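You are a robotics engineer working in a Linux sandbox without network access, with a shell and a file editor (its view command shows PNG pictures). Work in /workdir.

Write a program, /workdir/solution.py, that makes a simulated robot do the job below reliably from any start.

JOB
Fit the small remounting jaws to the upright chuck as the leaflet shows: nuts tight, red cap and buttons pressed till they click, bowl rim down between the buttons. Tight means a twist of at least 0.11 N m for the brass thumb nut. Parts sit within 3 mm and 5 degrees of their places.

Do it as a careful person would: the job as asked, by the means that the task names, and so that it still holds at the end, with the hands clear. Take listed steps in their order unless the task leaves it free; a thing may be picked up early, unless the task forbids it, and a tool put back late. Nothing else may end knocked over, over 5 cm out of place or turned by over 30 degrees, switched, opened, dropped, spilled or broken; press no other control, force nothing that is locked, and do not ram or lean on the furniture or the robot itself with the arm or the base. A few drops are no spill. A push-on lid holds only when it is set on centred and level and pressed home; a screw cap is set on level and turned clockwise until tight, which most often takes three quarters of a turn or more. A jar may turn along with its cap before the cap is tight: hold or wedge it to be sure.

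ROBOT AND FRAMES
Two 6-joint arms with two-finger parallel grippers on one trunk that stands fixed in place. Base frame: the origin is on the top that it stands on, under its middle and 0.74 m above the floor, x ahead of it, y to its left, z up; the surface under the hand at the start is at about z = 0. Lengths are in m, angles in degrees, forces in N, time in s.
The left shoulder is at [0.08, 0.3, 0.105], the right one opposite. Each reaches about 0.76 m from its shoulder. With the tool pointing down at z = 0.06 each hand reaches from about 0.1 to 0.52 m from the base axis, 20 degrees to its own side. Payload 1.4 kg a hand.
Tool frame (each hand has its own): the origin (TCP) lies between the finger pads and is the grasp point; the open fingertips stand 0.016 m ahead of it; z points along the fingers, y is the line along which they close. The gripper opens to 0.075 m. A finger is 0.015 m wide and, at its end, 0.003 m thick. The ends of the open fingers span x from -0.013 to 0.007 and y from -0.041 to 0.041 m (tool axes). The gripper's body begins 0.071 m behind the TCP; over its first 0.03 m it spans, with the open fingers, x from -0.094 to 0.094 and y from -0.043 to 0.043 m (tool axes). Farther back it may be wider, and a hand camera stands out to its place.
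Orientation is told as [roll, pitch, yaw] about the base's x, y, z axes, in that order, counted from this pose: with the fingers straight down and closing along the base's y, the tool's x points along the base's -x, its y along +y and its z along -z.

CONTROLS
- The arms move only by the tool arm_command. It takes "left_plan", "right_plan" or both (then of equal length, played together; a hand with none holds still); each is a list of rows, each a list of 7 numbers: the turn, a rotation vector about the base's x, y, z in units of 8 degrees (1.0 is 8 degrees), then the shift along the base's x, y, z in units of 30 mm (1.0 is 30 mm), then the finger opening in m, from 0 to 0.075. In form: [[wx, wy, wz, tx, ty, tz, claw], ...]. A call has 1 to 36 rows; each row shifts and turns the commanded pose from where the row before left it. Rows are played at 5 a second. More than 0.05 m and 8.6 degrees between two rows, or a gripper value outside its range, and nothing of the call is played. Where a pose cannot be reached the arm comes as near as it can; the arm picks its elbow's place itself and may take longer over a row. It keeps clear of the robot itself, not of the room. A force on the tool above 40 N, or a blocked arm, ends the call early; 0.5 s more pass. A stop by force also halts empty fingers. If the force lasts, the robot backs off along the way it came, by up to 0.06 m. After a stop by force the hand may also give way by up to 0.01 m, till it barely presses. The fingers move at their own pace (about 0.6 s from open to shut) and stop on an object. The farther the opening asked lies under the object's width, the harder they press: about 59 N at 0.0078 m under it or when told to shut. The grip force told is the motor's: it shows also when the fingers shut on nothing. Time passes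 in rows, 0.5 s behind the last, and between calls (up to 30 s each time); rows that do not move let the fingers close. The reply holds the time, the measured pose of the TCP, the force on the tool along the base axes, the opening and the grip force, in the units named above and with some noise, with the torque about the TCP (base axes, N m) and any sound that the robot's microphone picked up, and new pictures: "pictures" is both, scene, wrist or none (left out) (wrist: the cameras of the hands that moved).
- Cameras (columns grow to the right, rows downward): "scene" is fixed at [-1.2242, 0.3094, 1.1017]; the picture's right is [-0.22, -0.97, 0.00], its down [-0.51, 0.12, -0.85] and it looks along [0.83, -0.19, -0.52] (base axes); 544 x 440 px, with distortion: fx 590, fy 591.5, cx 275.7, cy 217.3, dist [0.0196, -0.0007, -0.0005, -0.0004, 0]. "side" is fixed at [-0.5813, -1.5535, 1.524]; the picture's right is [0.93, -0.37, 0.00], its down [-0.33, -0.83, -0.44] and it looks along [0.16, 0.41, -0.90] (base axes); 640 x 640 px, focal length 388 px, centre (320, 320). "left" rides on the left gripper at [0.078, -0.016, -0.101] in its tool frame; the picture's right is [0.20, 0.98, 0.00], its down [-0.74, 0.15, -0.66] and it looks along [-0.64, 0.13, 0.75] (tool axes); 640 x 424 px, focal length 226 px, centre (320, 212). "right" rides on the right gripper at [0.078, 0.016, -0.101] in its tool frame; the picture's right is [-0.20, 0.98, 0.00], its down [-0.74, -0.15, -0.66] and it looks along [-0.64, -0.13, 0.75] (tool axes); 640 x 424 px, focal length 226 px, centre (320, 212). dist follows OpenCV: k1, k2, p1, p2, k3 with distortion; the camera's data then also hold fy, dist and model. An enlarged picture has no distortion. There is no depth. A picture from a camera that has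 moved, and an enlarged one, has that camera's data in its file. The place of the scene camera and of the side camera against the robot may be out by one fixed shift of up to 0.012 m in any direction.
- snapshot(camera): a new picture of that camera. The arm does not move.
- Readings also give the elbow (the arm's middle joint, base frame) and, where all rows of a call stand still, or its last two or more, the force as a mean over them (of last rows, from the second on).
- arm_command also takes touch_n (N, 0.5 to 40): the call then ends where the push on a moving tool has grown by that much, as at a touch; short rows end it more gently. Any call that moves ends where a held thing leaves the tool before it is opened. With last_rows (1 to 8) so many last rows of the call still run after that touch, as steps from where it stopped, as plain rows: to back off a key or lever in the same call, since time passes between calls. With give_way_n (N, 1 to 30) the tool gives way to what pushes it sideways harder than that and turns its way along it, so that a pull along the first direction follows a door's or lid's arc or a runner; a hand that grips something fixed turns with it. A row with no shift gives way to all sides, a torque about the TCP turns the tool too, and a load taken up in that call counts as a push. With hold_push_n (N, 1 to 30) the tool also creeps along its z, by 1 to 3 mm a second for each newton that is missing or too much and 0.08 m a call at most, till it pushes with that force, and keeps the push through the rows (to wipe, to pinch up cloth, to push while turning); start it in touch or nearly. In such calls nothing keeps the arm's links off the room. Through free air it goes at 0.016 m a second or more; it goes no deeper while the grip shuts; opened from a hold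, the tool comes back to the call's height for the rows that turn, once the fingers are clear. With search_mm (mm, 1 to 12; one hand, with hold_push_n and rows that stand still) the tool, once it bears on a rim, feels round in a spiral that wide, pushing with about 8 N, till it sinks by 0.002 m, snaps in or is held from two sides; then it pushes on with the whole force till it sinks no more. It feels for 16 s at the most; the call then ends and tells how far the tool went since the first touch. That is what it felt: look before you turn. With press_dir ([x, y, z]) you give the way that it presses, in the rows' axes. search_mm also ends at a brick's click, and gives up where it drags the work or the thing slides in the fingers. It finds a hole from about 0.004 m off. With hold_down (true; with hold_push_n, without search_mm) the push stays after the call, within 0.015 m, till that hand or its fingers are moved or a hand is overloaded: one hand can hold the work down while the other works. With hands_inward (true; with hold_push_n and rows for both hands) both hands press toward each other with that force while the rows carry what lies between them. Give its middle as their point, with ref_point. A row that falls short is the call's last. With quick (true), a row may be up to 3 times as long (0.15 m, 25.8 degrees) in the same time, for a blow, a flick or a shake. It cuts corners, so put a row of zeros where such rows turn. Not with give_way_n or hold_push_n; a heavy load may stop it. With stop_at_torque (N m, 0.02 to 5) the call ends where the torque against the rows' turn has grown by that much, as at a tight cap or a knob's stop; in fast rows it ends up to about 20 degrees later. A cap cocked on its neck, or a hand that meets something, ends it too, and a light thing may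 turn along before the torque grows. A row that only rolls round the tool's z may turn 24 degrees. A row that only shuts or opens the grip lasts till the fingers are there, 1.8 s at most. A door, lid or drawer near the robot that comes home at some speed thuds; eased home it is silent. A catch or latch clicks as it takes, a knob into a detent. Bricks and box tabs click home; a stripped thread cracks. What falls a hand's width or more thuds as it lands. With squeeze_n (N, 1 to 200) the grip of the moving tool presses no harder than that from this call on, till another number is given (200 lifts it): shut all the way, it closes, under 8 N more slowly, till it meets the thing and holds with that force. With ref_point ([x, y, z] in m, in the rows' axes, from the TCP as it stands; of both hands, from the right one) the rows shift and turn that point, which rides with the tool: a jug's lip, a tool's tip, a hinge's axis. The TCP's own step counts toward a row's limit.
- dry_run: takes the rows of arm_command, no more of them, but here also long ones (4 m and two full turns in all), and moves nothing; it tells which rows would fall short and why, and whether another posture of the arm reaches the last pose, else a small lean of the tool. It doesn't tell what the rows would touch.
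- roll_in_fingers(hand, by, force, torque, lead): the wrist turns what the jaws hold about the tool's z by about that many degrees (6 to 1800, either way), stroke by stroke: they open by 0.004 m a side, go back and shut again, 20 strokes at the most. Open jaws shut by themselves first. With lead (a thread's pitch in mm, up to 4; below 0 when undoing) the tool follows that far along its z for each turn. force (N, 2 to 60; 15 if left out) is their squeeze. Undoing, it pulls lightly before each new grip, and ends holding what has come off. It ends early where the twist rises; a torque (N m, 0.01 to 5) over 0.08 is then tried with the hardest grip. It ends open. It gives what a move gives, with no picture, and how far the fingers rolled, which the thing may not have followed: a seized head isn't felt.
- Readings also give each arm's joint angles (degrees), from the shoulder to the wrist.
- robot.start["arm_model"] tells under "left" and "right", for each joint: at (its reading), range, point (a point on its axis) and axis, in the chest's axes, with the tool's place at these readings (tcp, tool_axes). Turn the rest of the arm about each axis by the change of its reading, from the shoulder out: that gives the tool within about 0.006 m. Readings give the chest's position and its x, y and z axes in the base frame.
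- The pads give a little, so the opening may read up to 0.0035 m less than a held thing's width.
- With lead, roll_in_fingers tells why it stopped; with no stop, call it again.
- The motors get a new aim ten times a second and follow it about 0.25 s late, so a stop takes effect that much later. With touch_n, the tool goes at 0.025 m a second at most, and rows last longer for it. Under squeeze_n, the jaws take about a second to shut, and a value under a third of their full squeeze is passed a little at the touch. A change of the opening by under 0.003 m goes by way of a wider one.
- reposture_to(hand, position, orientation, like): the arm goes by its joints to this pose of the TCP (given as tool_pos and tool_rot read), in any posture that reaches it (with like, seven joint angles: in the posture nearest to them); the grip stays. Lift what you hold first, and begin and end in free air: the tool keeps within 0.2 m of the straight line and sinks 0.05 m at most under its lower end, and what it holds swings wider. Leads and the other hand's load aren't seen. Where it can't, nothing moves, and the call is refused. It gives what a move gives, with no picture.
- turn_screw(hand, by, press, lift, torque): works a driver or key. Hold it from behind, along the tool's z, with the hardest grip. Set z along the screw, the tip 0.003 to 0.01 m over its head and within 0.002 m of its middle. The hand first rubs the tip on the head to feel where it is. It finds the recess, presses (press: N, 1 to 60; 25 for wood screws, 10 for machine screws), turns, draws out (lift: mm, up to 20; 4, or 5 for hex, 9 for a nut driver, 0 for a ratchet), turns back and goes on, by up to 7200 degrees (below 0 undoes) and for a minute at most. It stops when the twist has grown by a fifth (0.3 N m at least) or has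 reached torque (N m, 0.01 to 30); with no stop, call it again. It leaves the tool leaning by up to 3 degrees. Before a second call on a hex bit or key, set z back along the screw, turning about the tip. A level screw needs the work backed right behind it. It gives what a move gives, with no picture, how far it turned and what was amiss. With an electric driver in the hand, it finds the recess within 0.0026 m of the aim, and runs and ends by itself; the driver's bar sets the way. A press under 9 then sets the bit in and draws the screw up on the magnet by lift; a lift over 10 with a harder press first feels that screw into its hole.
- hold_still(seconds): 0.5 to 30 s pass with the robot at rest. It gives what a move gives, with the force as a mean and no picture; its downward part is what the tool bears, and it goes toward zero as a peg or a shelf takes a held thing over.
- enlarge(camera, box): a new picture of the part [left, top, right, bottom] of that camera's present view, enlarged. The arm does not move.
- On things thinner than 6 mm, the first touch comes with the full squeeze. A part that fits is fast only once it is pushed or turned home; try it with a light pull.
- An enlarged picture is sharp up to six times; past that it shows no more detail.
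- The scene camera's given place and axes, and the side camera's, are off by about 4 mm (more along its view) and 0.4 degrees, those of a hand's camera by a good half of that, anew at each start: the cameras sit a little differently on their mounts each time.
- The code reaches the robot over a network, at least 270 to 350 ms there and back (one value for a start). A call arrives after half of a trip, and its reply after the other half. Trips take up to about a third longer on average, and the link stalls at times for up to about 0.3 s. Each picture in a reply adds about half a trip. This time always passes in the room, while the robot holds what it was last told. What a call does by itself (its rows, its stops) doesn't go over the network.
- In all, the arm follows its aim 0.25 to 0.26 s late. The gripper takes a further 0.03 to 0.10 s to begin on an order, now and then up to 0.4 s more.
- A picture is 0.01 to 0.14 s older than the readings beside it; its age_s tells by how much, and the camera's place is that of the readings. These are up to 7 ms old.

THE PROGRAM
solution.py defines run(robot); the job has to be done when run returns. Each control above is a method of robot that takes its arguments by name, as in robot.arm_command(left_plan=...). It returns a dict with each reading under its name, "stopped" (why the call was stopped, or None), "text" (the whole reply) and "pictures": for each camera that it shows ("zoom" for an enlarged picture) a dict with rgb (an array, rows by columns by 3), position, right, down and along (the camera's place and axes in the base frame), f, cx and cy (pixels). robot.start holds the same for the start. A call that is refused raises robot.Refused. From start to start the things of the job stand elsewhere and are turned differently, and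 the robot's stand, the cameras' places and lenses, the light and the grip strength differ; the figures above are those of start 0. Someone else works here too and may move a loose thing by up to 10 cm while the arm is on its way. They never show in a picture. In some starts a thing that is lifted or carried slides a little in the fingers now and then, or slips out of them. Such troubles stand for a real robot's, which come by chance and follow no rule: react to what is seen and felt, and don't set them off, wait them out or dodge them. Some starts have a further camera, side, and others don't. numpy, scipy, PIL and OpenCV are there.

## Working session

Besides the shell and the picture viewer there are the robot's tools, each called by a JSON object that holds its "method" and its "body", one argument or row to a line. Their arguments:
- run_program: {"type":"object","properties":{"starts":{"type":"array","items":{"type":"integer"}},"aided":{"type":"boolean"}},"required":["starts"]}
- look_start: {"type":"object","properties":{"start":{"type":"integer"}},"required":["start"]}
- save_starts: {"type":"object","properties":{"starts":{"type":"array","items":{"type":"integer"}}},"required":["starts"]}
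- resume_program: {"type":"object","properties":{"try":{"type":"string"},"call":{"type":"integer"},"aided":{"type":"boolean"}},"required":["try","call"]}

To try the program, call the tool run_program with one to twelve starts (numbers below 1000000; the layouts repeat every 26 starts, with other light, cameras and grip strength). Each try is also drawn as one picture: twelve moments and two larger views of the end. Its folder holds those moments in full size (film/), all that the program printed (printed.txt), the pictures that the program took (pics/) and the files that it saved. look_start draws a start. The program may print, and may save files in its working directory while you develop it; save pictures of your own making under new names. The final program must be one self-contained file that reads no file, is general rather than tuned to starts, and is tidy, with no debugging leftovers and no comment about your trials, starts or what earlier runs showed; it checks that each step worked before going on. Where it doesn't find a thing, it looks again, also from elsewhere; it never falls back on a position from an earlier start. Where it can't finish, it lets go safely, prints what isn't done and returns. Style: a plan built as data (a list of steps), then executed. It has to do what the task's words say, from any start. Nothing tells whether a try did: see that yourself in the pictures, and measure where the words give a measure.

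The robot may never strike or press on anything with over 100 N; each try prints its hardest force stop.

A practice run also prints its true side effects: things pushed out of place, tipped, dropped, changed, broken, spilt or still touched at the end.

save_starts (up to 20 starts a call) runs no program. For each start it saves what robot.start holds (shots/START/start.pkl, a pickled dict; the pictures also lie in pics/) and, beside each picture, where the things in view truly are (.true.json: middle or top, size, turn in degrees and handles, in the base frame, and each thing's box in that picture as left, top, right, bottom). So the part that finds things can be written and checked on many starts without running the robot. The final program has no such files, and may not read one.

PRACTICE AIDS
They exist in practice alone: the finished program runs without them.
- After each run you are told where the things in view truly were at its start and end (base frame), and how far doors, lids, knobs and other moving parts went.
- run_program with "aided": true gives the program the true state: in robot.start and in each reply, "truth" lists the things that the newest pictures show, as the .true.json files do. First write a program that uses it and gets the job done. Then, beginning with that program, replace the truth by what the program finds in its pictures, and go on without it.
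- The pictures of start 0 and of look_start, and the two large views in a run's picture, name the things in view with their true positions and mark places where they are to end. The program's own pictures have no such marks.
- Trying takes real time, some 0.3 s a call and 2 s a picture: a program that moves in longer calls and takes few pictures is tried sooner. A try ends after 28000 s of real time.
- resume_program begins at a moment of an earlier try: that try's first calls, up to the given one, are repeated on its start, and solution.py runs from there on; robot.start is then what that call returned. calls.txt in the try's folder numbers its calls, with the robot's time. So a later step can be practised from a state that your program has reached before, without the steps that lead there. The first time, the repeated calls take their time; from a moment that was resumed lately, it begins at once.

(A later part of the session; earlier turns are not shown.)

```bash
cd /workdir && wc -l src/*.py solution.py && cat build.sh && cat src/a_core.py src/b_shapes.py
```

```text
   180 src/a_core.py
   242 src/b_shapes.py
   250 src/c_vision.py
   276 src/d_hand.py
   220 src/e_world.py
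   211 src/f_routes.py
   374 src/g_skills.py
    42 src/h_plan.py
  1795 solution.py
  3590 total
#!/bin/bash
# usage: build.sh extra files...
cd /workdir; cat src/[a-h]_*.py "$@" > solution.py; python3 -m py_compile solution.py
"""Fit the small remounting jaws to the upright chuck, as the leaflet shows.

Everything is found with the two wrist cameras: the known shapes of the parts are
fitted to the edges in the pictures. The same fits tell where the hand truly is,
which the soft arms' own readings do not.
"""
import contextlib
import itertools
import re
from collections import namedtuple

import cv2
import numpy as np
from scipy import ndimage
from scipy.linalg import block_diag
from scipy.optimize import linear_sum_assignment
from scipy.spatial import ConvexHull
from scipy.spatial.transform import Rotation

MM = 1e-3
DEG = np.pi / 180
HANDS = ("left", "right")


# ---------------------------------------------------------------- poses

def shift(x=0.0, y=0.0, z=0.0):
    T = np.eye(4)
    T[:3, 3] = x, y, z
    return T


def turn(axis, angle):
    c, s = np.cos(angle), np.sin(angle)
    j, k = (axis + 1) % 3, (axis + 2) % 3
    T = np.eye(4)
    T[j, j] = T[k, k] = c
    T[k, j], T[j, k] = s, -s
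    return T


def level(x, y, z, yaw=0.0):
    return shift(x, y, z) @ turn(2, yaw)


def twist(v):
    """The pose made of a rotation vector v[:3] and a shift v[3:]."""
    T = shift(*v[3:])
    T[:3, :3] = cv2.Rodrigues(np.array(v[:3], float))[0]
    return T


def inv(T):
    U = np.eye(4)
    U[:3, :3] = T[:3, :3].T
    U[:3, 3] = -T[:3, :3].T @ T[:3, 3]
    return U


def carry(T, points):
    """The points as moved by one pose, or by each of many."""
    points = np.asarray(points)
    return points @ np.swapaxes(T[..., :3, :3], -1, -2) + (T[..., None, :3, 3] if T.ndim > 2 else T[:3, 3])


def gap(A, B):
    """The turn and the shift, in base axes, that take pose A to pose B."""
    spin = Rotation.from_matrix(B[:3, :3] @ A[:3, :3].T).as_rotvec()
    return np.r_[spin, B[:3, 3] - A[:3, 3]]


def moved(T, v):
    """Pose T turned by v[:3] about its own origin and shifted by v[3:], in base axes."""
    U = T.copy()
    U[:3, :3] = twist(v)[:3, :3] @ T[:3, :3]
    U[:3, 3] += v[3:]
    return U


def raised(T, height):
    return shift(z=height) @ T


def heading(T):
    return np.arctan2(T[1, 0], T[0, 0])


def lean(T):
    return np.arccos(np.clip(T[2, 2], -1, 1))


def apart(a, b):
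    return np.linalg.norm((a - b)[..., :2], axis=-1)


def sizes(turns, shifts):
    """Three turns in degrees and three shifts in mm as one vector."""
    return np.r_[np.ones(3) * turns * DEG, np.ones(3) * shifts * MM]


def lever(arm):
    """Maps a turn and a shift at one point to those at the point that lies this far from it."""
    M = np.eye(6)
    M[3:, :3] = np.cross(np.eye(3), arm).T
    return M


def unit(v):
    v = np.asarray(v, float)
    return v / np.maximum(np.linalg.norm(v, axis=-1, keepdims=True), 1e-12)


norm = np.linalg.norm
DOWN = np.diag([-1.0, 1.0, -1.0, 1.0])


# ---------------------------------------------------------------- the arm's links

SHOULDER_OUT, UPPER_ARM, FOREARM, WRIST_DROP = 0.02, 0.264, (0.245, 0.06), 0.074
WRIST_TO_TOOL = shift(-0.044, 0, -0.1663) @ DOWN
JOINT_AXES = (2, 1, 1, 1, 0, 2)
LINKS = (np.eye(4), shift(SHOULDER_OUT), shift(z=UPPER_ARM), shift(FOREARM[0], 0, FOREARM[1]),
         shift(z=-WRIST_DROP), np.eye(4))
JOINT_LOW = np.array([-140, -80, -61, -170, -80, -114]) * DEG
JOINT_HIGH = np.array([140, 110, 78, -5, 80, 114]) * DEG


def joint_frames(foot, q):
    T, frames = shift(*foot), []
    for link, axis, angle in zip(LINKS, JOINT_AXES, q):
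        T = T @ link @ turn(axis, angle)
        frames.append(T)
    return frames


def tool_pose(foot, q):
    return joint_frames(foot, q)[-1] @ WRIST_TO_TOOL


def jacobian(foot, q):
    """Turn and shift of the tool (base axes) for each joint's turn."""
    frames = joint_frames(foot, q)
    tcp = (frames[-1] @ WRIST_TO_TOOL)[:3, 3]
    axes = np.array([T[:3, axis] for T, axis in zip(frames, JOINT_AXES)])
    return np.c_[axes, np.cross(axes, tcp - np.array([T[:3, 3] for T in frames]))].T


def joint_angles(foot, T):
    """The elbow-up joint angles for one tool pose or many. Too far a pose gives a straight elbow."""
    W = T @ inv(WRIST_TO_TOOL)
    x, y, z = np.moveaxis(W[..., :3, 3] - foot, -1, 0)
    swing = np.arctan2(y, x)
    c, s = np.cos(swing)[..., None], np.sin(swing)[..., None]
    ahead, aside = c * W[..., 0, :3] + s * W[..., 1, :3], c * W[..., 1, :3] - s * W[..., 0, :3]
    pitch = np.arctan2(ahead[..., 2], W[..., 2, 2])
    r = np.hypot(x, y) - SHOULDER_OUT + WRIST_DROP * np.sin(pitch)
    z = z + WRIST_DROP * np.cos(pitch)
    a, b = UPPER_ARM, np.hypot(*FOREARM)
    bend = np.arccos(np.clip((r * r + z * z - a * a - b * b) / (2 * a * b), -1, 1))
    shoulder = np.arctan2(r, z) - np.arctan2(b * np.sin(bend), a + b * np.cos(bend))
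    elbow = bend - np.arctan2(*FOREARM)
    return np.stack([swing, shoulder, elbow, pitch - shoulder - elbow, -np.arcsin(np.clip(aside[..., 2], -1, 1)),
                     np.arctan2(aside[..., 0], aside[..., 1])], axis=-1)


def joint_room(q):
    """How far the joint that is nearest to its end still is from it."""
    return np.minimum(q - JOINT_LOW, JOINT_HIGH - q).min(-1)


def nominal_camera(hand):
    side = 1 if hand == "right" else -1
    along = unit([-0.6433, -0.1327 * side, 0.754])
    right = np.array([-0.202 * side, 0.9794, 0])
    right = unit(right - along * (right @ along))
    T = shift(0.0786, 0.016 * side, -0.1)
    T[:3, :3] = np.c_[right, np.cross(along, right), along]
    return T


# ---------------------------------------------------------------- shapes

# How the colour changes across an edge, going toward its inner side.
ANY = np.zeros(3)
LIGHT = unit([1.0, 0.5, 0.0])
DARK = -LIGHT
WARM = unit([1.0, -1.0, 0.0])
YELLOW = unit([0.35, 0.15, -1.0])

Edges = namedtuple("Edges", "points tangents inward colours")


def join(edges):
    return Edges(*(np.vstack(part) for part in zip(*edges)))


def ring(radius, z, angles, centre=(0, 0)):
    return np.c_[centre[0] + radius * np.cos(angles), centre[1] + radius * np.sin(angles), z + 0 * angles]


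def arc_edge(radius, z, colour, count, centre=(0, 0), middle=0.0, span=np.pi):
    angles = middle + span * ((np.arange(count) + 0.5) * 2 / count - 1)
    out = ring(1, 0, angles)
    return Edges(ring(radius, z, angles, centre), np.cross([0, 0, 1], out), -out, np.tile(colour, (count, 1)))


def line_edge(a, b, inward, colour, count):
    a, b = np.asarray(a, float), np.asarray(b, float)
    points = a + (b - a) * ((np.arange(count) + 0.5) / count)[:, None]
    return Edges(points, *(np.tile(v, (count, 1)) for v in (unit(b - a), unit(inward), colour)))


def lathe(profile, centre=(0, 0), sides=48):
    """Points on a turned body with this profile of (radius, height) in mm."""
    angles = np.arange(sides) * 2 * np.pi / sides
    return np.vstack([ring(r * MM, z * MM, angles, centre) for r, z in profile])


def box(x, y, z):
    return np.array(list(itertools.product(x, y, z))) * MM


class Solid:
    """A convex piece. With a colour, its outline is used for fitting."""

    def __init__(self, points, colour=None, count=40, coarse=None):
        self.points, self.colour, self.count = points, colour, count
        self.centre = (points.min(0) + points.max(0)) / 2
        self.radius = norm(points - self.centre, axis=1).max()
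        hull = ConvexHull(points if coarse is None else points[::coarse])
        self.planes = np.unique(hull.equations.round(6), axis=0)

    def outline(self, eye):
        """The edge that the piece shows against what lies behind it."""
        ahead = unit(self.centre - eye)
        across = unit(np.cross(ahead, np.eye(3)[np.argmin(abs(ahead))]))
        rays = self.points - eye
        flat = rays @ np.c_[across, np.cross(ahead, across)] / (rays @ ahead)[:, None]
        order = cv2.convexHull(flat.astype(np.float32), returnPoints=False).ravel()
        order = np.r_[order, order[0]]
        run = np.r_[0, np.cumsum(norm(np.diff(flat[order], axis=0), axis=1))]
        at = (np.arange(self.count) + 0.5) * run[-1] / self.count
        i = np.searchsorted(run, at) - 1
        a, b = self.points[order[i]], self.points[order[i + 1]]
        points = a + (b - a) * ((at - run[i]) / (run[i + 1] - run[i]))[:, None]
        return Edges(points, unit(b - a), unit(self.centre - points), np.tile(self.colour, (self.count, 1)))

    def hides(self, eye, points, margin):
        """Which points lie behind the piece, grown by the margin."""
        rays = points - eye
        length = norm(rays, axis=1)
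        miss = norm(np.cross(rays, self.centre - eye), axis=1) / length
        near = np.flatnonzero(miss < self.radius + abs(margin))
        hidden = np.zeros(len(points), bool)
        if len(near):
            outside = self.planes[:, :3] @ eye + self.planes[:, 3] - margin
            slope = rays[near] @ self.planes[:, :3].T
            cut = -outside / np.where(abs(slope) < 1e-12, 1e-12, slope)
            enter = np.where(slope < 0, cut, 0).max(1)
            leave = np.where(slope >= 0, cut, 1).min(1)
            hidden[near] = (enter < leave) & ((1 - enter) * length[near] > 3 * max(margin, 0))
        return hidden


class Shape:
    """Solids, further edges on them (marks), and a tint: the logs of R/G, B/G and G, less the table's."""

    def __init__(self, name, solids, marks=(), tint=(0, 0, 0)):
        self.name, self.solids, self.tint = name, solids, np.array(tint)
        self.marks = [join(marks)] if marks else []
        self.points = np.vstack([s.points for s in solids])
        self.middle = (self.points.min(0) + self.points.max(0)) / 2

    def edges(self, eye):
        edges = join(self.marks + [s.outline(eye) for s in self.solids if s.colour is not None])
        shown = ~self.hides(eye, edges.points, -0.4 * MM)
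        return Edges(*(a[shown] for a in edges))

    def hides(self, eye, points, margin):
        return np.any([s.hides(eye, points, margin) for s in self.solids], axis=0)


class Thing:
    def __init__(self, shape, pose):
        self.shape, self.pose = shape, pose

    def within(self, frame):
        return Thing(self.shape, frame @ self.pose)

    @property
    def centre(self):
        return carry(self.pose, self.shape.middle)

    def edges(self, eye):
        e, R = self.shape.edges(carry(inv(self.pose), eye)), self.pose[:3, :3]
        return Edges(carry(self.pose, e.points), e.tangents @ R.T, e.inward @ R.T, e.colours)

    def hides(self, eye, points, margin):
        back = inv(self.pose)
        return self.shape.hides(carry(back, eye), carry(back, points), margin)

    def pieces(self):
        return [carry(self.pose, s.points) for s in self.shape.solids]


# A part's origin is on its axis, in the face that it sits on. A quarter's is on the
# chuck's axis, with x along its middle line. The chuck's is in the top of its jaws.
CHUCK_TOP, BORE_DEPTH, STUD_HEIGHT = 72.5 * MM, 8 * MM, 19.2 * MM
STUD_RADIUS, PIN_RADIUS, PIN_ANGLE = 46 * MM, 43.5 * MM, 27 * DEG
INNER, OUTER, PLY = 34 * MM, 92 * MM, 12 * MM
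BUTTON_RADIUS, BUTTON_ANGLE = 80 * MM, 22.5 * DEG
BOARD_TOP = 18 * MM
BLACK_TINT = (0.21, 0.19, -0.85)


def polar(radius, angle):
    return radius * np.cos(angle), radius * np.sin(angle)


def wedge(radii, heights, middle, span):
    return np.vstack([ring(r, z, middle + np.linspace(-span, span, 4)) for r in radii for z in heights])


def quarter_shape():
    holes = [(polar(STUD_RADIUS, 0), 3.2 * MM)]
    for side in (1, -1):
        holes.append((polar(PIN_RADIUS, side * PIN_ANGLE), 2.67 * MM))
        holes += [(polar(r * MM, side * BUTTON_ANGLE), 2.88 * MM) for r in (56, 68, 80)]
    marks = [arc_edge(r, PLY, DARK, 10, centre) for centre, r in holes]
    marks += [arc_edge(OUTER, PLY, LIGHT, 40, span=43 * DEG), arc_edge(INNER, PLY, DARK, 16, span=41 * DEG)]
    for side in (1, -1):
        along, inward = unit([1, side, 0]), unit([1, -side, 0])
        start = inward * 0.64 * MM + [0, 0, PLY]
        marks.append(line_edge(start + along * 36 * MM, start + along * 90 * MM, inward, LIGHT, 18))
    solids = [Solid(wedge((INNER, OUTER), (0, PLY), a * DEG, 15 * DEG)) for a in (-29.5, 0, 29.5)]
    return Shape("quarter", solids, marks, (0.31, -0.02, 0.4))


def chuck_shape():
    marks = [arc_edge(11.05 * MM, -BORE_DEPTH, ANY, 24)]
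    solids = [Solid(lathe([(52, -64), (52, -9)], sides=16))]
    for angle in np.arange(4) * 90 * DEG:
        marks += [arc_edge(52.5 * MM, 0, ANY, 22, middle=angle, span=42 * DEG),
                  arc_edge(18 * MM, 0, ANY, 8, middle=angle, span=36 * DEG)]
        along, across = ring(1, 0, np.array([45, 135]) * DEG + angle)
        for side in (1, -1):
            start = across * side * 1.5 * MM
            marks.append(line_edge(start + along * 21 * MM, start + along * 50 * MM, across, ANY, 7))
            solids += [Solid(wedge((19 * MM, 52 * MM), (-BORE_DEPTH, 0), angle + side * 22 * DEG, 22 * DEG)),
                       Solid(lathe([(2.5, 0), (2.5, 7), (1.5, 8)], polar(PIN_RADIUS, angle + side * PIN_ANGLE), 8))]
        stud = lathe([(2.9, 0.4), (2.9, 17.7), (1.9, STUD_HEIGHT / MM)], polar(STUD_RADIUS, angle), 16)
        solids.append(Solid(stud, LIGHT, 16))
    return Shape("chuck", solids, marks, BLACK_TINT)


def button_shape():
    head = [(9, 0), (9, 13.5), (8.67, 14.75), (7.75, 15.67), (6.5, 16)]
    return Shape("button", [Solid(lathe(head), DARK, 44, 4), Solid(lathe([(2.8, -10), (2.8, 0)], sides=16), ANY, 20)],
                 tint=BLACK_TINT)


def nut_shape():
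    marks = [arc_edge(3.3 * MM, 14 * MM, DARK, 20), arc_edge(10.3 * MM, 14 * MM, ANY, 30),
             arc_edge(3.3 * MM, 0, DARK, 16), arc_edge(6 * MM, 0, ANY, 16)]
    return Shape("nut", [Solid(lathe([(10.8, 5), (10.8, 13), (10.3, 14)]), YELLOW, 44, 4),
                         Solid(lathe([(6, 0), (6, 5)], sides=16))], marks, (0.47, -0.84, 0.15))


def cap_shape():
    return Shape("cap", [Solid(lathe([(14.9, 0), (14.9, 2.6)]), WARM, 48, 4),
                         Solid(lathe([(7, 3), (6.6, 16), (5.6, 17)]), ANY, 30, 4),
                         Solid(lathe([(10.5, -8), (10.5, 0)], sides=16))], tint=(1.3, 0.05, -0.7))


def bowl_shape():
    profile = [(70, 0), (70, 12), (69.1, 20), (66, 30), (59.7, 38), (52, 45), (43.4, 50), (32, 54)]
    return Shape("bowl", [Solid(lathe(profile), WARM, 110, 4), Solid(lathe([(22, 54), (22, 63)], sides=16))],
                 [arc_edge(22.1 * MM, 63 * MM, ANY, 50)], (0.52, -0.37, 0.08))


QUARTER, CHUCK, BUTTON = quarter_shape(), chuck_shape(), button_shape()
NUT, CAP, BOWL = nut_shape(), cap_shape(), bowl_shape()
BOARD = Shape("board", [Solid(box((-105, 105), (-63, 63), (0, BOARD_TOP / MM)), WARM, 150)], tint=(0.48, -0.22, -0.1))
CHUCK_BASE = Shape("base", [Solid(lathe([(82, 0), (82, 10)], sides=16))])

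# One finger's corners in mm, in tool axes, with y counted from its pad.
FINGER = np.array([[8.08, -0.75, 13.26], [-6.45, -0.13, 15.23], [-39.03, 1.36, -22.45],
                   [6.31, 3.69, 11.55], [6.26, 7.53, -10.46], [7.03, 17.98, -37.45]])
FINGER_TIP = [[7.5, -0.5, 14], [-7.2, -0.5, 15.4], [6, 3.6, 14], [-7.2, 3, 15.4]]
FINGER_WAIST = [[7, 0, -10], [-29, 0, -10], [6, 7.5, -10], [-29, 5, -10]]
FINGER_ROOT = [[7, 1, -62], [-74, 1, -62], [7, 28, -62], [-74, 28, -62]]


def finger_shape(side):
    mirror = np.array([1, side, 1]) * MM
    corners = FINGER * mirror
    spans = ((0, 1, [0, 0, -1], 5), (1, 2, [1, 0, 0], 16), (3, 4, [0, -side, 0], 12), (4, 5, [0, -side, 0], 12))
    marks = [line_edge(0.85 * corners[a] + 0.15 * corners[b], 0.15 * corners[a] + 0.85 * corners[b], inward, DARK, n)
             for a, b, inward, n in spans]
    end = corners[0] + [0, side * 1.6 * MM, 0]
    marks.append(line_edge(end - [0, 0.4 * MM, 0], end + [0, 0.4 * MM, 0], [0, 0, -1], DARK, 3))
    solids = [Solid(np.array(part) * mirror) for part in (FINGER_TIP + FINGER_WAIST, FINGER_WAIST + FINGER_ROOT)]
    return Shape("finger", solids, marks)


FINGERS = {side: finger_shape(side) for side in (1, -1)}
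PALM = Shape("palm", [Solid(box((-94, 7), (-48, 48), (-130, -60)))])


def gripper(opening):
    return [Thing(FINGERS[side], shift(y=side * opening / 2)) for side in (1, -1)] + [Thing(PALM, np.eye(4))]


def hand_points(opening):
    """Points all over the fingers, the palm, the camera and the wrist, with some room round them."""
    finger = np.vstack([np.linspace(FINGER_TIP, FINGER_WAIST, 4).reshape(-1, 3),
                        np.linspace(FINGER_WAIST, FINGER_ROOT, 5).reshape(-1, 3)])
    finger = np.linspace(finger[::2], finger[1::2], 4).reshape(-1, 3) * MM + [0, opening / 2, 0]
    across = np.linspace(-42, 42, 7)
    return np.vstack([finger, finger * [1, -1, 1], box(np.linspace(-102, 18, 7), (-54, 0, 54), [-60]),
                      box([101], across, [-81]), box([117], across, [-102]),
                      box((-100, 12), (-50, 50), (-130, -240))])
```

```bash
cd /workdir && cat src/c_vision.py src/d_hand.py
```

```text
# ---------------------------------------------------------------- fitting shapes to pictures

class Picture:
    def __init__(self, data):
        self.rgb = cv2.GaussianBlur(np.asarray(data["rgb"], np.float32), (0, 0), 0.6)
        self.f = data["f"]
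        self.centre = np.array([data["cx"], data["cy"]]) - 0.5
        self.size = np.array(self.rgb.shape[1::-1])

    def project(self, camera, points):
        local = (points - camera[:3, 3]) @ camera[:3, :3]
        return self.centre + self.f * local[..., :2] / np.maximum(local[..., 2:], 1e-3)

    def inside(self, pixels, border=2):
        return np.all((pixels > border) & (pixels < self.size - 1 - border), axis=-1)

    def sample(self, pixels, image=None):
        pixels = np.clip(pixels, -1e4, 1e4).astype(np.float32)
        return cv2.remap(self.rgb if image is None else image, pixels[..., 0], pixels[..., 1],
                         cv2.INTER_LINEAR, borderMode=cv2.BORDER_REPLICATE)

    def tints(self):
        red, green, blue = np.moveaxis(np.log(self.rgb + 4), -1, 0)
        return np.dstack([red - green, blue - green, green])

    def cover(self, camera, things):
        """The pixels in which these things show."""
        mask = np.zeros(self.rgb.shape[:2], np.uint8)
        for points in (piece for thing in things for piece in thing.pieces()):
            if ((points - camera[:3, 3]) @ camera[:3, 2]).min() > 0.01:
                cv2.fillConvexPoly(mask, cv2.convexHull(self.project(camera, points).astype(np.int32)), 1)
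        return cv2.dilate(mask, np.ones((7, 7), np.uint8)) > 0

    def normals(self, camera, edges):
        """Where the edge points show, and the direction across each toward its inner side."""
        pixels = self.project(camera, edges.points)
        along = unit(self.project(camera, edges.points + 1e-4 * edges.tangents) - pixels)
        across = along[:, ::-1] * [1, -1]
        inner = self.project(camera, edges.points + 1e-4 * edges.inward) - pixels
        return pixels, across * np.where((inner * across).sum(1) < 0, -1, 1)[:, None]

    def find_edges(self, pixels, across, colours, reach):
        """For each point: how far across it the best edge lies, and that edge's contrast."""
        step = 0.5 if reach < 8 else 1.0
        offsets = np.arange(-np.ceil(reach / step) - 3, np.ceil(reach / step) + 4) * step
        line = pixels[:, None] + across[:, None] * offsets[:, None]
        aside = (across[:, ::-1] * [1, -1])[:, None]
        values = sum(self.sample(line + k * aside) for k in (-1, 0, 1)) / 3
        slope = ndimage.gaussian_filter1d(values, 0.7 / step, axis=1, order=1, mode="nearest") / step
        strength = contrast(slope, colours[:, None])
        peak = (strength[:, 1:-1] >= strength[:, :-2]) & (strength[:, 1:-1] > strength[:, 2:])
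        nearness = np.exp(-0.7 * (offsets[1:-1] / reach) ** 2) * (abs(offsets[1:-1]) <= reach)
        merit = np.sqrt(np.maximum(strength[:, 1:-1], 0)) * peak * nearness
        rows, best = np.arange(len(pixels)), merit.argmax(1) + 1
        before, top, after = (strength[rows, best + k] for k in (-1, 0, 1))
        fine = np.clip(0.5 * (before - after) / np.minimum(before - 2 * top + after, -1e-6), -1, 1)
        return offsets[best] + step * fine, top * (merit.max(1) > 0)


def contrast(slope, colours):
    signed = (slope * colours).sum(-1)
    return np.where(np.any(colours != 0, axis=-1), signed, norm(slope, axis=-1) * 0.7)


def visible_edges(camera, things, others, margin=1.0 * MM):
    """The things' edges that nothing hides, and the index of the thing that each belongs to."""
    eye, parts, owners = camera[:3, 3], [], []
    for index, thing in enumerate(things):
        edges = thing.edges(eye)
        parts.append(edges)
        owners.append(np.full(len(edges.points), index))
    edges, owners = join(parts), np.concatenate(owners)
    shown = (edges.points - eye) @ camera[:3, 2] > 0.02
    for index, thing in enumerate(things):
        if len(things) > 1:
            shown &= ~(thing.hides(eye, edges.points, 0.3 * MM) & (owners != index))
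    for other in others:
        shown &= ~other.hides(eye, edges.points, margin)
    return Edges(*(a[shown] for a in edges)), owners[shown]


Fit = namedtuple("Fit", "change quality count spread shares")
NO_FIT = Fit(np.zeros(6), 0.0, 0, np.eye(6), np.zeros(0))
FAINT = 1.6
FINE_REACHES = (3.5, 2.5, 1.5, 0.8, 0.6)


def fit(pictures, camera, things, others, pivot, doubt, reaches, start=None):
    """The rigid change that brings the things onto the edges in the pictures.

    doubt is the covariance of the change: turns about and shifts along the
    pivot's axes. reaches says how far the edges are sought in each round, in mm.
    """
    x = np.zeros(6) if start is None else np.array(start, float)
    prior = np.linalg.inv(doubt)

    def seen_from():
        return pivot @ inv(twist(x)) @ inv(pivot) @ camera

    for reach in reaches:
        view = seen_from()
        back = view @ inv(camera)
        hiding = [other.within(back) for other in others]
        edges, owners = visible_edges(view, things, hiding, max(1.0, reach / 2) * MM)
        rounds, free = [], np.ones(len(owners), bool)
        for picture in sorted(pictures, key=lambda p: -p.f):
            pixels, across = picture.normals(view, edges)
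            scale = picture.f / np.maximum((edges.points - view[:3, 3]) @ view[:3, 2], 0.02)
            use = free & picture.inside(pixels, 4)
            if use.sum() < 3:
                continue
            free &= ~use
            span = max(1.5, reach * MM * np.median(scale[use]))
            offset, strength = picture.find_edges(pixels[use], across[use], edges.colours[use], span)
            noise = np.hypot(0.25, max(0.1, reach / 6) * MM * scale[use])
            rounds.append((picture, carry(inv(pivot), edges.points[use]), pixels[use] + across[use] * offset[:, None],
                           across[use], np.clip(strength / FAINT - 1, 0, 3) / 3, noise, owners[use]))
        if not rounds:
            return NO_FIT
        for _ in range(5):
            information, pull, good = prior.copy(), -prior @ x, []
            for picture, points, found, across, trust, noise, _ in rounds:
                to_camera = inv(camera) @ pivot
                turned = points @ twist(x)[:3, :3].T
                local = carry(to_camera, turned + x[3:])
                error = ((picture.centre + picture.f * local[:, :2] / local[:, 2:] - found) * across).sum(1)
                push = np.c_[across, -(across * local[:, :2]).sum(1) / local[:, 2]] * picture.f / local[:, 2:]
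                push = push @ to_camera[:3, :3]
                rows = np.c_[np.cross(turned, push), push]
                weight = trust / (1 + (error / noise / 1.5) ** 2) ** 2 / noise ** 2 / 4
                information += (rows * weight[:, None]).T @ rows
                pull -= rows.T @ (weight * error)
                good.append((abs(error) < 2 * noise) & (trust > 0))
            x += np.linalg.solve(information, pull)
    good, owners = np.concatenate(good), np.concatenate([r[-1] for r in rounds])
    shares = np.bincount(owners, good, len(things)) / np.maximum(np.bincount(owners, None, len(things)), 8)
    return Fit(x, good.mean(), int(good.sum()), np.linalg.inv(information), shares)


def scan(picture, camera, things, others, pivot, extent, step, yaws=(0.0,)):
    """The shift in the pivot's plane and the turn about its z at which the things' edges match best."""
    distance = max(norm(pivot[:3, 3] - camera[:3, 3]), 0.05)
    blurred = cv2.GaussianBlur(picture.rgb, (0, 0), max(0.5, 0.4 * step * picture.f / distance))
    slopes = [cv2.Sobel(blurred, cv2.CV_32F, 1 - k, k) / 8 for k in (0, 1)]
    ticks = np.arange(-np.ceil(extent / step), np.ceil(extent / step) + 1) * step
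    grid = np.array([(x, y, 0) for x in ticks for y in ticks if np.hypot(x, y) <= extent + step])
    best = (-1.0, np.zeros(6))
    for yaw in yaws:
        change = pivot @ turn(2, yaw) @ inv(pivot)
        edges, _ = visible_edges(camera, [thing.within(change) for thing in things], others)
        if len(edges.points) < 8:
            continue
        edges = Edges(*(a[::len(a) // 250 + 1] for a in edges))
        _, across = picture.normals(camera, edges)
        pixels = picture.project(camera, edges.points + (grid @ pivot[:3, :3].T)[:, None])
        slope = sum(picture.sample(pixels, slopes[k]) * across[:, k, None] for k in (0, 1))
        strength = np.clip(contrast(slope, edges.colours), 0, None)
        inside = picture.inside(pixels)
        score = (inside * strength / (strength + 4)).sum(1) / np.maximum(inside.sum(1), 0.6 * inside.sum(1).max() + 1)
        i = score.argmax()
        if score[i] > best[0]:
            best = (score[i], np.r_[0, 0, yaw, grid[i]])
    return best[1]


# ---------------------------------------------------------------- finding things by their colour

class Grid:
    """A value for each cell of a level area."""

    def __init__(self, cell, low=(-0.2, -0.9), high=(0.9, 0.9)):
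        self.cell, self.low = cell, np.array(low)
        self.values = np.zeros(np.ceil((np.array(high) - low) / cell).astype(int) + 1, np.float32)

    def index(self, points):
        return np.round((points[..., :2] - self.low) / self.cell).astype(np.int32)

    def at(self, points):
        i = np.clip(self.index(points), 0, np.array(self.values.shape) - 1)
        return self.values[i[..., 0], i[..., 1]]

    def points(self):
        return np.dstack([np.moveaxis(np.indices(self.values.shape), 0, -1) * self.cell + self.low, 0 * self.values])

    def tops(self):
        return (self.points() + self.values[..., None] * [0, 0, 1]).reshape(-1, 3)

    def pile(self, things):
        """Sets each cell to the height of the things above it."""
        layers = []
        for points in (piece for thing in things for piece in thing.pieces()):
            heights = np.linspace(points[:, 2].min(), points[:, 2].max(), 5)
            layers += [(top, points[points[:, 2] >= bottom]) for bottom, top in zip(heights, heights[1:])]
        for top, points in sorted(layers, key=lambda layer: layer[0]):
            cv2.fillConvexPoly(self.values, cv2.convexHull(self.index(points)[:, ::-1].copy()), max(float(top), 0.0))
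        return self


def table_tint(picture, fingers):
    """The tint of the green table top, which is told from the grey in these pixels of the fingers."""
    tints = picture.tints()
    grey = np.median(tints[ndimage.binary_erosion(fingers, iterations=10)], axis=0)
    green = tints[np.all((tints - grey) * [-1, -1, 1] > [0.14, 0.07, 0], axis=-1)]
    if len(green) < 7500:
        return None
    return np.median(green[norm((green - np.median(green, axis=0))[:, :2], axis=1) < 0.08], axis=0)


def likeness(tints, tint):
    """How much each pixel looks like this tint, from 0 to 1."""
    spread = np.array([0.08 + 0.16 * abs(tint[0]), 0.1 + 0.2 * abs(tint[1]), 0.3 + 0.3 * abs(tint[2])])
    return (1 / (1 + (((tints - tint) / spread) ** 2).sum(-1) ** 2 / 9)).astype(np.float32)


def stencil(thing, count=48):
    """Points on top of the thing, and points just beside it, low and high."""
    size = np.ptp(carry(thing.pose, thing.shape.points), axis=0)[:2].max()
    grid = Grid(size / 40, (-0.8 * size,) * 2, (0.8 * size,) * 2).pile([thing])
    filled = grid.values > 0
    away = ndimage.distance_transform_edt(~filled)
    inside = grid.tops()[ndimage.binary_erosion(filled, iterations=2).ravel()]
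    beside = grid.points()[(away > 1.5) & (away < 3)]
    inside, beside = (p[np.argsort(np.arctan2(p[:, 1], p[:, 0]))][np.linspace(0, len(p) - 1, count).astype(int)]
                      for p in (inside, beside))
    return np.array([inside, beside, beside + [0, 0, np.median(inside[:, 2])]])


def blots(picture, camera, alike, blind, thing, places, yaws):
    """The places and turns at which the thing would explain the pixels of its colour, the best first."""
    points = stencil(thing)
    tops = places + [0, 0, np.median(points[0, :, 2])]
    pixels = picture.project(camera, tops)
    seen = picture.inside(pixels) & ((tops - camera[:3, 3]) @ camera[:3, 2] > 0.03)
    places, pixels = places[seen], pixels[seen].astype(int)
    places = places[cv2.blur(alike * ~blind, (11, 11))[pixels[:, 1], pixels[:, 0]] > 0.2][:30000]
    if not len(places):
        return
    image, scores = np.dstack([alike, ~blind]).astype(np.float32), []
    for yaw in yaws:
        pixels = picture.project(camera, places[:, None] + carry(turn(2, yaw), points.reshape(-1, 3)))
        values = picture.sample(pixels, image)
        known = (picture.inside(pixels) * values[..., 1]).reshape(len(places), 3, -1)
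        like = values[..., 0].reshape(known.shape) * known + 0.3 * (1 - known)
        scores.append(like[:, 0].mean(1) - like[:, 1:].min(1).mean(1))
    scores = np.array(scores)
    while scores.max() > 0.25:
        i, j = np.unravel_index(scores.argmax(), scores.shape)
        yield level(*places[j], yaws[i])
        same = np.ix_(np.cos(yaws - yaws[i]) > 0.5, apart(places, places[j]) < 0.45 * np.ptp(points[0, :, 1]))
        scores[same] = 0
# ---------------------------------------------------------------- the hands

class Trouble(Exception):
    """Something did not work out, and is worth another try."""


class GiveUp(Exception):
    """The job can't be finished."""


ROW_SHIFT, ROW_TURN, MOST_ROWS, WIDE_OPEN = 40 * MM, 8.2 * DEG, 36, 75 * MM
JOINT_LAG = np.array([0.25, 0.6, 0.5, 0.55, 0.45, 0.4]) * DEG
JOINT_PLAY = np.array([0.35, 0.02, 0.02, 0.2, 0.17, 0.15]) * DEG
JOINT_STIFFNESS = np.array([80, 80, 80, 10, 10, 10])
ROCKING = np.outer([1.2, -1.05, 0.9, -0.8, 0.7, -0.6, 0.5, -0.4, 0.3, -0.2, 0.0], [0.5, 1, -1, 1, 0.9, 0.8]) * DEG

# An arm errs by its joints' zeros, their sag, its foot's place and its tool's place,
# and by some more that holds only near one posture.
PASSING_ERROR = np.r_[JOINT_PLAY / 2, sizes(0.3, 1.0)]
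ARM_ERROR = np.r_[np.full(6, 1.8 * DEG), np.full(3, 0.5 * DEG), sizes(0.5, 4), sizes(0.3, 1.2), PASSING_ERROR]


class Errors:
    """A Kalman filter for how far each tool lies from its reading and each thing from its known place."""

    def __init__(self):
        self.owners, self.state, self.spread = [], np.zeros(0), np.zeros((0, 0))

    def add(self, owner, doubt):
        self.owners += [owner] * len(doubt)
        self.state = np.r_[self.state, 0 * doubt]
        self.spread = block_diag(self.spread, np.diag(doubt ** 2))

    def entries(self, owner):
        return np.flatnonzero([o is owner for o in self.owners])

    def remove(self, owner):
        kept = np.flatnonzero([o is not owner for o in self.owners])
        self.owners = [self.owners[i] for i in kept]
        self.state, self.spread = self.state[kept], self.spread[np.ix_(kept, kept)]

    def loosen(self, entries, doubt):
        self.spread[entries, entries] += doubt ** 2

    def fade(self, entries, keep, doubt):
        self.state[entries] *= keep
        self.spread[entries] *= keep[:, None]
        self.spread[:, entries] *= keep
        self.loosen(entries, np.sqrt(1 - keep ** 2) * doubt)

    def learn(self, effect, prior, found):
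        gain = self.spread @ effect.T @ np.linalg.inv(prior)
        self.state += gain @ found.change
        self.spread += gain @ (found.spread - prior) @ gain.T
        self.spread = (self.spread + self.spread.T) / 2


class Hand:
    """One arm. Poses are true poses, unless they are called read or aim."""

    def __init__(self, robot, name, errors, both):
        self.robot, self.name, self.errors, self.both = robot, name, errors, both
        errors.add(self, ARM_ERROR)
        self.entries = errors.entries(self)
        points = np.array(robot.start["arm_model"][name]["point"])
        self.foot = np.r_[points[0, :2], points[1, 2]] + robot.start["chest position"]
        self.mount = nominal_camera(name)
        self.claw, self.green, self.clicked = WIDE_OPEN, None, False
        self.held, self.held_first, self.firm = None, None, True
        self.q = np.zeros(6)
        self.take_in(robot.start)
        self.aim = self.read
        self.lead = np.array([-JOINT_LAG, JOINT_LAG])

    def take_in(self, reply):
        self.read = shift(*reply[self.name + "_tool_pos"])
        self.read[:3, :3] = Rotation.from_euler("xyz", reply[self.name + "_tool_rot"], degrees=True).as_matrix()
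        self.read = self.read @ DOWN
        self.opening, self.squeeze = reply[self.name + "_opening"], reply[self.name + "_finger_force"]
        self.force = reply[self.name + "_force"]
        self.clicked |= bool(re.search(r"heard.*(snap|click)", reply["text"]))
        before, self.q = self.q, joint_angles(self.foot, self.read)
        turns = abs(self.q - before)
        keep = np.exp(-np.r_[turns / JOINT_PLAY / 2 + 0.1, np.full(6, norm(turns) / (60 * DEG))])
        self.errors.fade(self.entries[-len(keep):], keep, PASSING_ERROR)
        self.pictures = [Picture(p) for camera, p in reply.get("pictures", {}).items() if camera == self.name]
        return reply

    def effect(self, T):
        """How each of the arm's errors turns and shifts the tool at this pose."""
        J = jacobian(self.foot, joint_angles(self.foot, T))
        sag = J[:, 1:4] * (-J[5, 1:4] / 0.3 - [1, 0.9, 0])
        return np.c_[J, sag, lever(T[:3, 3] - self.foot), np.kron(np.eye(2), T[:3, :3]), J, np.eye(6)]

    @property
    def tool(self):
        return moved(self.read, self.effect(self.read) @ self.errors.state[self.entries])

    @property
    def camera(self):
        return self.tool @ self.mount

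    def reading_at(self, pose):
        T = pose
        for _ in range(4):
            T = moved(pose, -self.effect(T) @ self.errors.state[self.entries])
        return T

    def angles_at(self, pose):
        return joint_angles(self.foot, self.reading_at(pose))

    def rough_angles(self, poses):
        """As angles_at, for many poses at once, from the main errors alone."""
        state = self.errors.state[self.entries]
        return joint_angles(self.foot + state[12:15], poses @ inv(twist(state[15:21]))) - state[:6]

    def body(self):
        """The gripper and what it holds."""
        tool = self.tool
        return [thing.within(tool) for thing in gripper(self.opening) + [self.held] * bool(self.held)]

    def rows(self, aims):
        steps = [gap(A, B) for A, B in zip([self.aim] + aims, aims)]
        return [[float(v) for v in np.r_[step[:3] / (8 * DEG), step[3:] / (30 * MM), self.claw]] for step in steps]

    def rehearse(self, aims, last):
        """Makes sure that the robot would let the tool go through these aims and on to the last."""
        aims = aims[::-(len(aims) // (MOST_ROWS - 1) + 1)][::-1] + [last]
        if "would fall short" in self.robot.dry_run(**{self.name + "_plan": self.rows(aims)})["text"]:
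            raise Trouble(f"the {self.name} hand can't get there")

    def play(self, aims, pictures="none", **options):
        """Sends the tool through these aims, or as near to them as its joints allow."""
        path, pace = [self.aim], 3.05 if options.get("quick") else 1.03
        for q in np.clip(joint_angles(self.foot, np.array(aims)), JOINT_LOW, JOINT_HIGH):
            path += self.line(path[-1], tool_pose(self.foot, q), ROW_SHIFT * pace, ROW_TURN * pace)
        rows, self.aim = self.rows(path[1:]), path[-1]
        while rows:
            rows, plan = rows[MOST_ROWS:], {self.name + "_plan": rows[:MOST_ROWS]}
            reply = self.take_in(self.robot.arm_command(**plan, pictures="none" if rows else pictures, **options))
            if reply["stopped"] or "out of reach" in reply["text"]:
                self.halted(reply)
                reason = reply["stopped"] or "out of reach"
                if self.held or not re.search("left the tool|torque", reason):
                    raise Trouble(f"the {self.name} hand stopped: {reason}")
                break
        return reply

    def halted(self, reply):
        """After a stop, the robot aims both hands at where they are."""
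        for hand in self.both:
            if hand is not self:
                hand.take_in(reply)
            hand.aim = hand.read

    @staticmethod
    def line(start, end, step=ROW_SHIFT, angle=ROW_TURN):
        change = gap(start, end)
        count = int(max(1, np.ceil(norm(change[3:]) / step), np.ceil(norm(change[:3]) / angle)))
        return [moved(start, change * (i + 1) / count) for i in range(count)]

    def swing(self, start, end):
        """Aims from one pose to another along which all joints turn evenly."""
        a, b = (joint_angles(self.foot, T) for T in (start, end))
        for count in itertools.count(1):
            aims = [start] + [tool_pose(self.foot, a + (b - a) * i / count) for i in range(1, count)] + [end]
            steps = np.array([gap(A, B) for A, B in zip(aims, aims[1:])])
            if norm(steps[:, :3], axis=1).max() < ROW_TURN and norm(steps[:, 3:], axis=1).max() < ROW_SHIFT:
                return aims[1:]
            if count > 100:
                raise Trouble(f"the {self.name} hand can't reach that far")

    def settle(self, aims, **options):
        """Ends these aims by rocking every joint less and less, which frees it from its friction."""
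        q = joint_angles(self.foot, aims[-1])
        self.play(aims + [tool_pose(self.foot, q + turns) for turns in ROCKING], **options)
        if abs(q - self.q).max() > 3 * DEG:
            if norm(self.force) > 4:
                raise Trouble(f"the {self.name} hand is held back")
            self.aim, q = self.read, self.q
        self.lead = q - self.q + [-JOINT_LAG, JOINT_LAG]

    def drive(self, path, **options):
        """Turns the joints through these angles, leading each by as much as it is known to trail."""
        way = np.sign(path[-1] - self.q) * (abs(path[-1] - self.q) > 0.03 * DEG)
        lead = self.lead.mean(0) + way * (self.lead[1] - self.lead[0]) / 2
        aims = [tool_pose(self.foot, q + lead) for q in path]
        self.play(aims + aims[-1:], **options)
        return way

    def steer(self, path, **options):
        """As drive, through free air: how far each joint then trails is kept for the next move."""
        way = self.drive(path, **options)
        for j in np.flatnonzero(way):
            self.lead[int(way[j] > 0), j] += 0.7 * np.clip(path[-1][j] - self.q[j], -0.4 * DEG, 0.4 * DEG)

    def straight(self, pose, step=12 * MM):
        """Joint angles along a straight line to the pose. The last step is taken slowly."""
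        poses = [self.read] + self.line(self.read, self.reading_at(pose), step)
        return [joint_angles(self.foot, T) for T in poses[1:-1] + self.line(poses[-2], poses[-1], step / 3)]

    def beyond(self, pose, force):
        """The aim at which the tool, if it is held at this pose, pushes straight down with this force."""
        q = self.angles_at(pose)
        return tool_pose(self.foot, q + self.lead.mean(0) - jacobian(self.foot, q)[5] * force / JOINT_STIFFNESS)

    def press(self, pose, force, **options):
        aims = self.line(self.aim, self.beyond(pose, force), 6 * MM)
        return self.play(aims + aims[-1:] * 2, **options)

    def follow(self, poses, force, **options):
        aims = [self.beyond(pose, force) for pose in poses]
        return self.play(aims + aims[-1:], **options)

    def relax(self, **options):
        """Stops pushing."""
        self.play(self.line(self.aim, tool_pose(self.foot, self.q + self.lead.mean(0)), 15 * MM), **options)

    def grip(self, claw, **options):
        """Opens or shuts the fingers, and waits till they have got there or press on something."""
        self.claw = claw
        for _ in range(4):
            before = self.opening
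            self.play([self.aim] * 2, **options)
            if abs(self.opening - claw) < 2 * MM or abs(self.opening - before) < 0.5 * MM or claw == 0 and self.squeeze > 25:
                break

    def see(self, points=None):
        """Makes sure of a picture, and adds an enlarged one of these points."""
        if not self.pictures:
            self.pictures = [Picture(self.robot.snapshot(camera=self.name)["pictures"][self.name])]
        if points is not None:
            picture = self.pictures[0]
            pixels = np.clip(picture.project(self.camera, points), 0, picture.size)
            low, high = pixels.min(0), pixels.max(0)
            half = picture.size * np.clip(((high - low + 24) / picture.size).max(), 1 / 5, 0.6) / 2
            middle = np.clip((low + high) / 2, half, picture.size - half)
            frame = [int(v) for v in np.r_[middle - half, middle + half]]
            self.pictures.append(Picture(self.robot.enlarge(camera=self.name, box=frame)["pictures"]["zoom"]))

    def set_camera(self):
        """Finds where the camera sits on the gripper from how the fingers show."""
        self.see(carry(self.tool, box((-40, 10), (-50, 50), (-30, 15))))
        found = fit(self.pictures, self.mount, gripper(self.claw)[:2], [], shift(*self.mount[:3, 3]),
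                    np.diag(sizes(0.05, 2.5) ** 2), (7, 5, 4, 2.5, 1.5, 0.8, 0.6))
        if found.quality > 0.5:
            self.mount = moved(self.mount, -found.change)
        return found.quality > 0.5

    def check_hold(self):
        """Finds how the held part sits in the fingers: as it was taken, or else as it has slid since."""
        shape = self.held.shape
        if self.opening < HANDLING[shape].width - 5 * MM:
            raise Trouble(f"a {shape.name} has left the fingers")
        self.see()
        part, fingers = Thing(shape, self.held_first), gripper(self.opening)
        pivot, firm = shift(z=8 * MM) @ turn(0, 90 * DEG), sizes([0.3, 0.3, 1.5], [0.7, 0.7, 0.5])
        found = fit(self.pictures, self.mount, [part], fingers, pivot, np.diag(firm ** 2), FINE_REACHES)
        slid = False
        for extent, angle in ((6 * MM, 20), (12 * MM, 52)):
            if found.quality < 0.6 or norm(found.change / firm) > 3 and not slid:
                start = scan(self.pictures[-1], self.mount, [part], fingers, pivot, extent, 1.5 * MM,
                             np.arange(-angle, angle + 1, 4) * DEG)
                second = fit(self.pictures, self.mount, [part], fingers, pivot,
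                             np.diag(sizes([1, 1, angle / 2], [extent / MM, extent / MM, 0.7]) ** 2), FINE_REACHES, start)
                if second.quality > found.quality + 0.08:
                    found, slid = second, True
        self.firm = found.quality > 0.35
        if not self.firm:
            raise Trouble(f"a {shape.name} doesn't show in the fingers as it should")
        self.held.pose = pivot @ twist(found.change) @ inv(pivot) @ part.pose
        self.held_first = self.held.pose if slid else self.held_first
        if slid and abs(found.change[2]) > 8 * DEG:
            raise Trouble(f"a {shape.name} has turned in the fingers")
```

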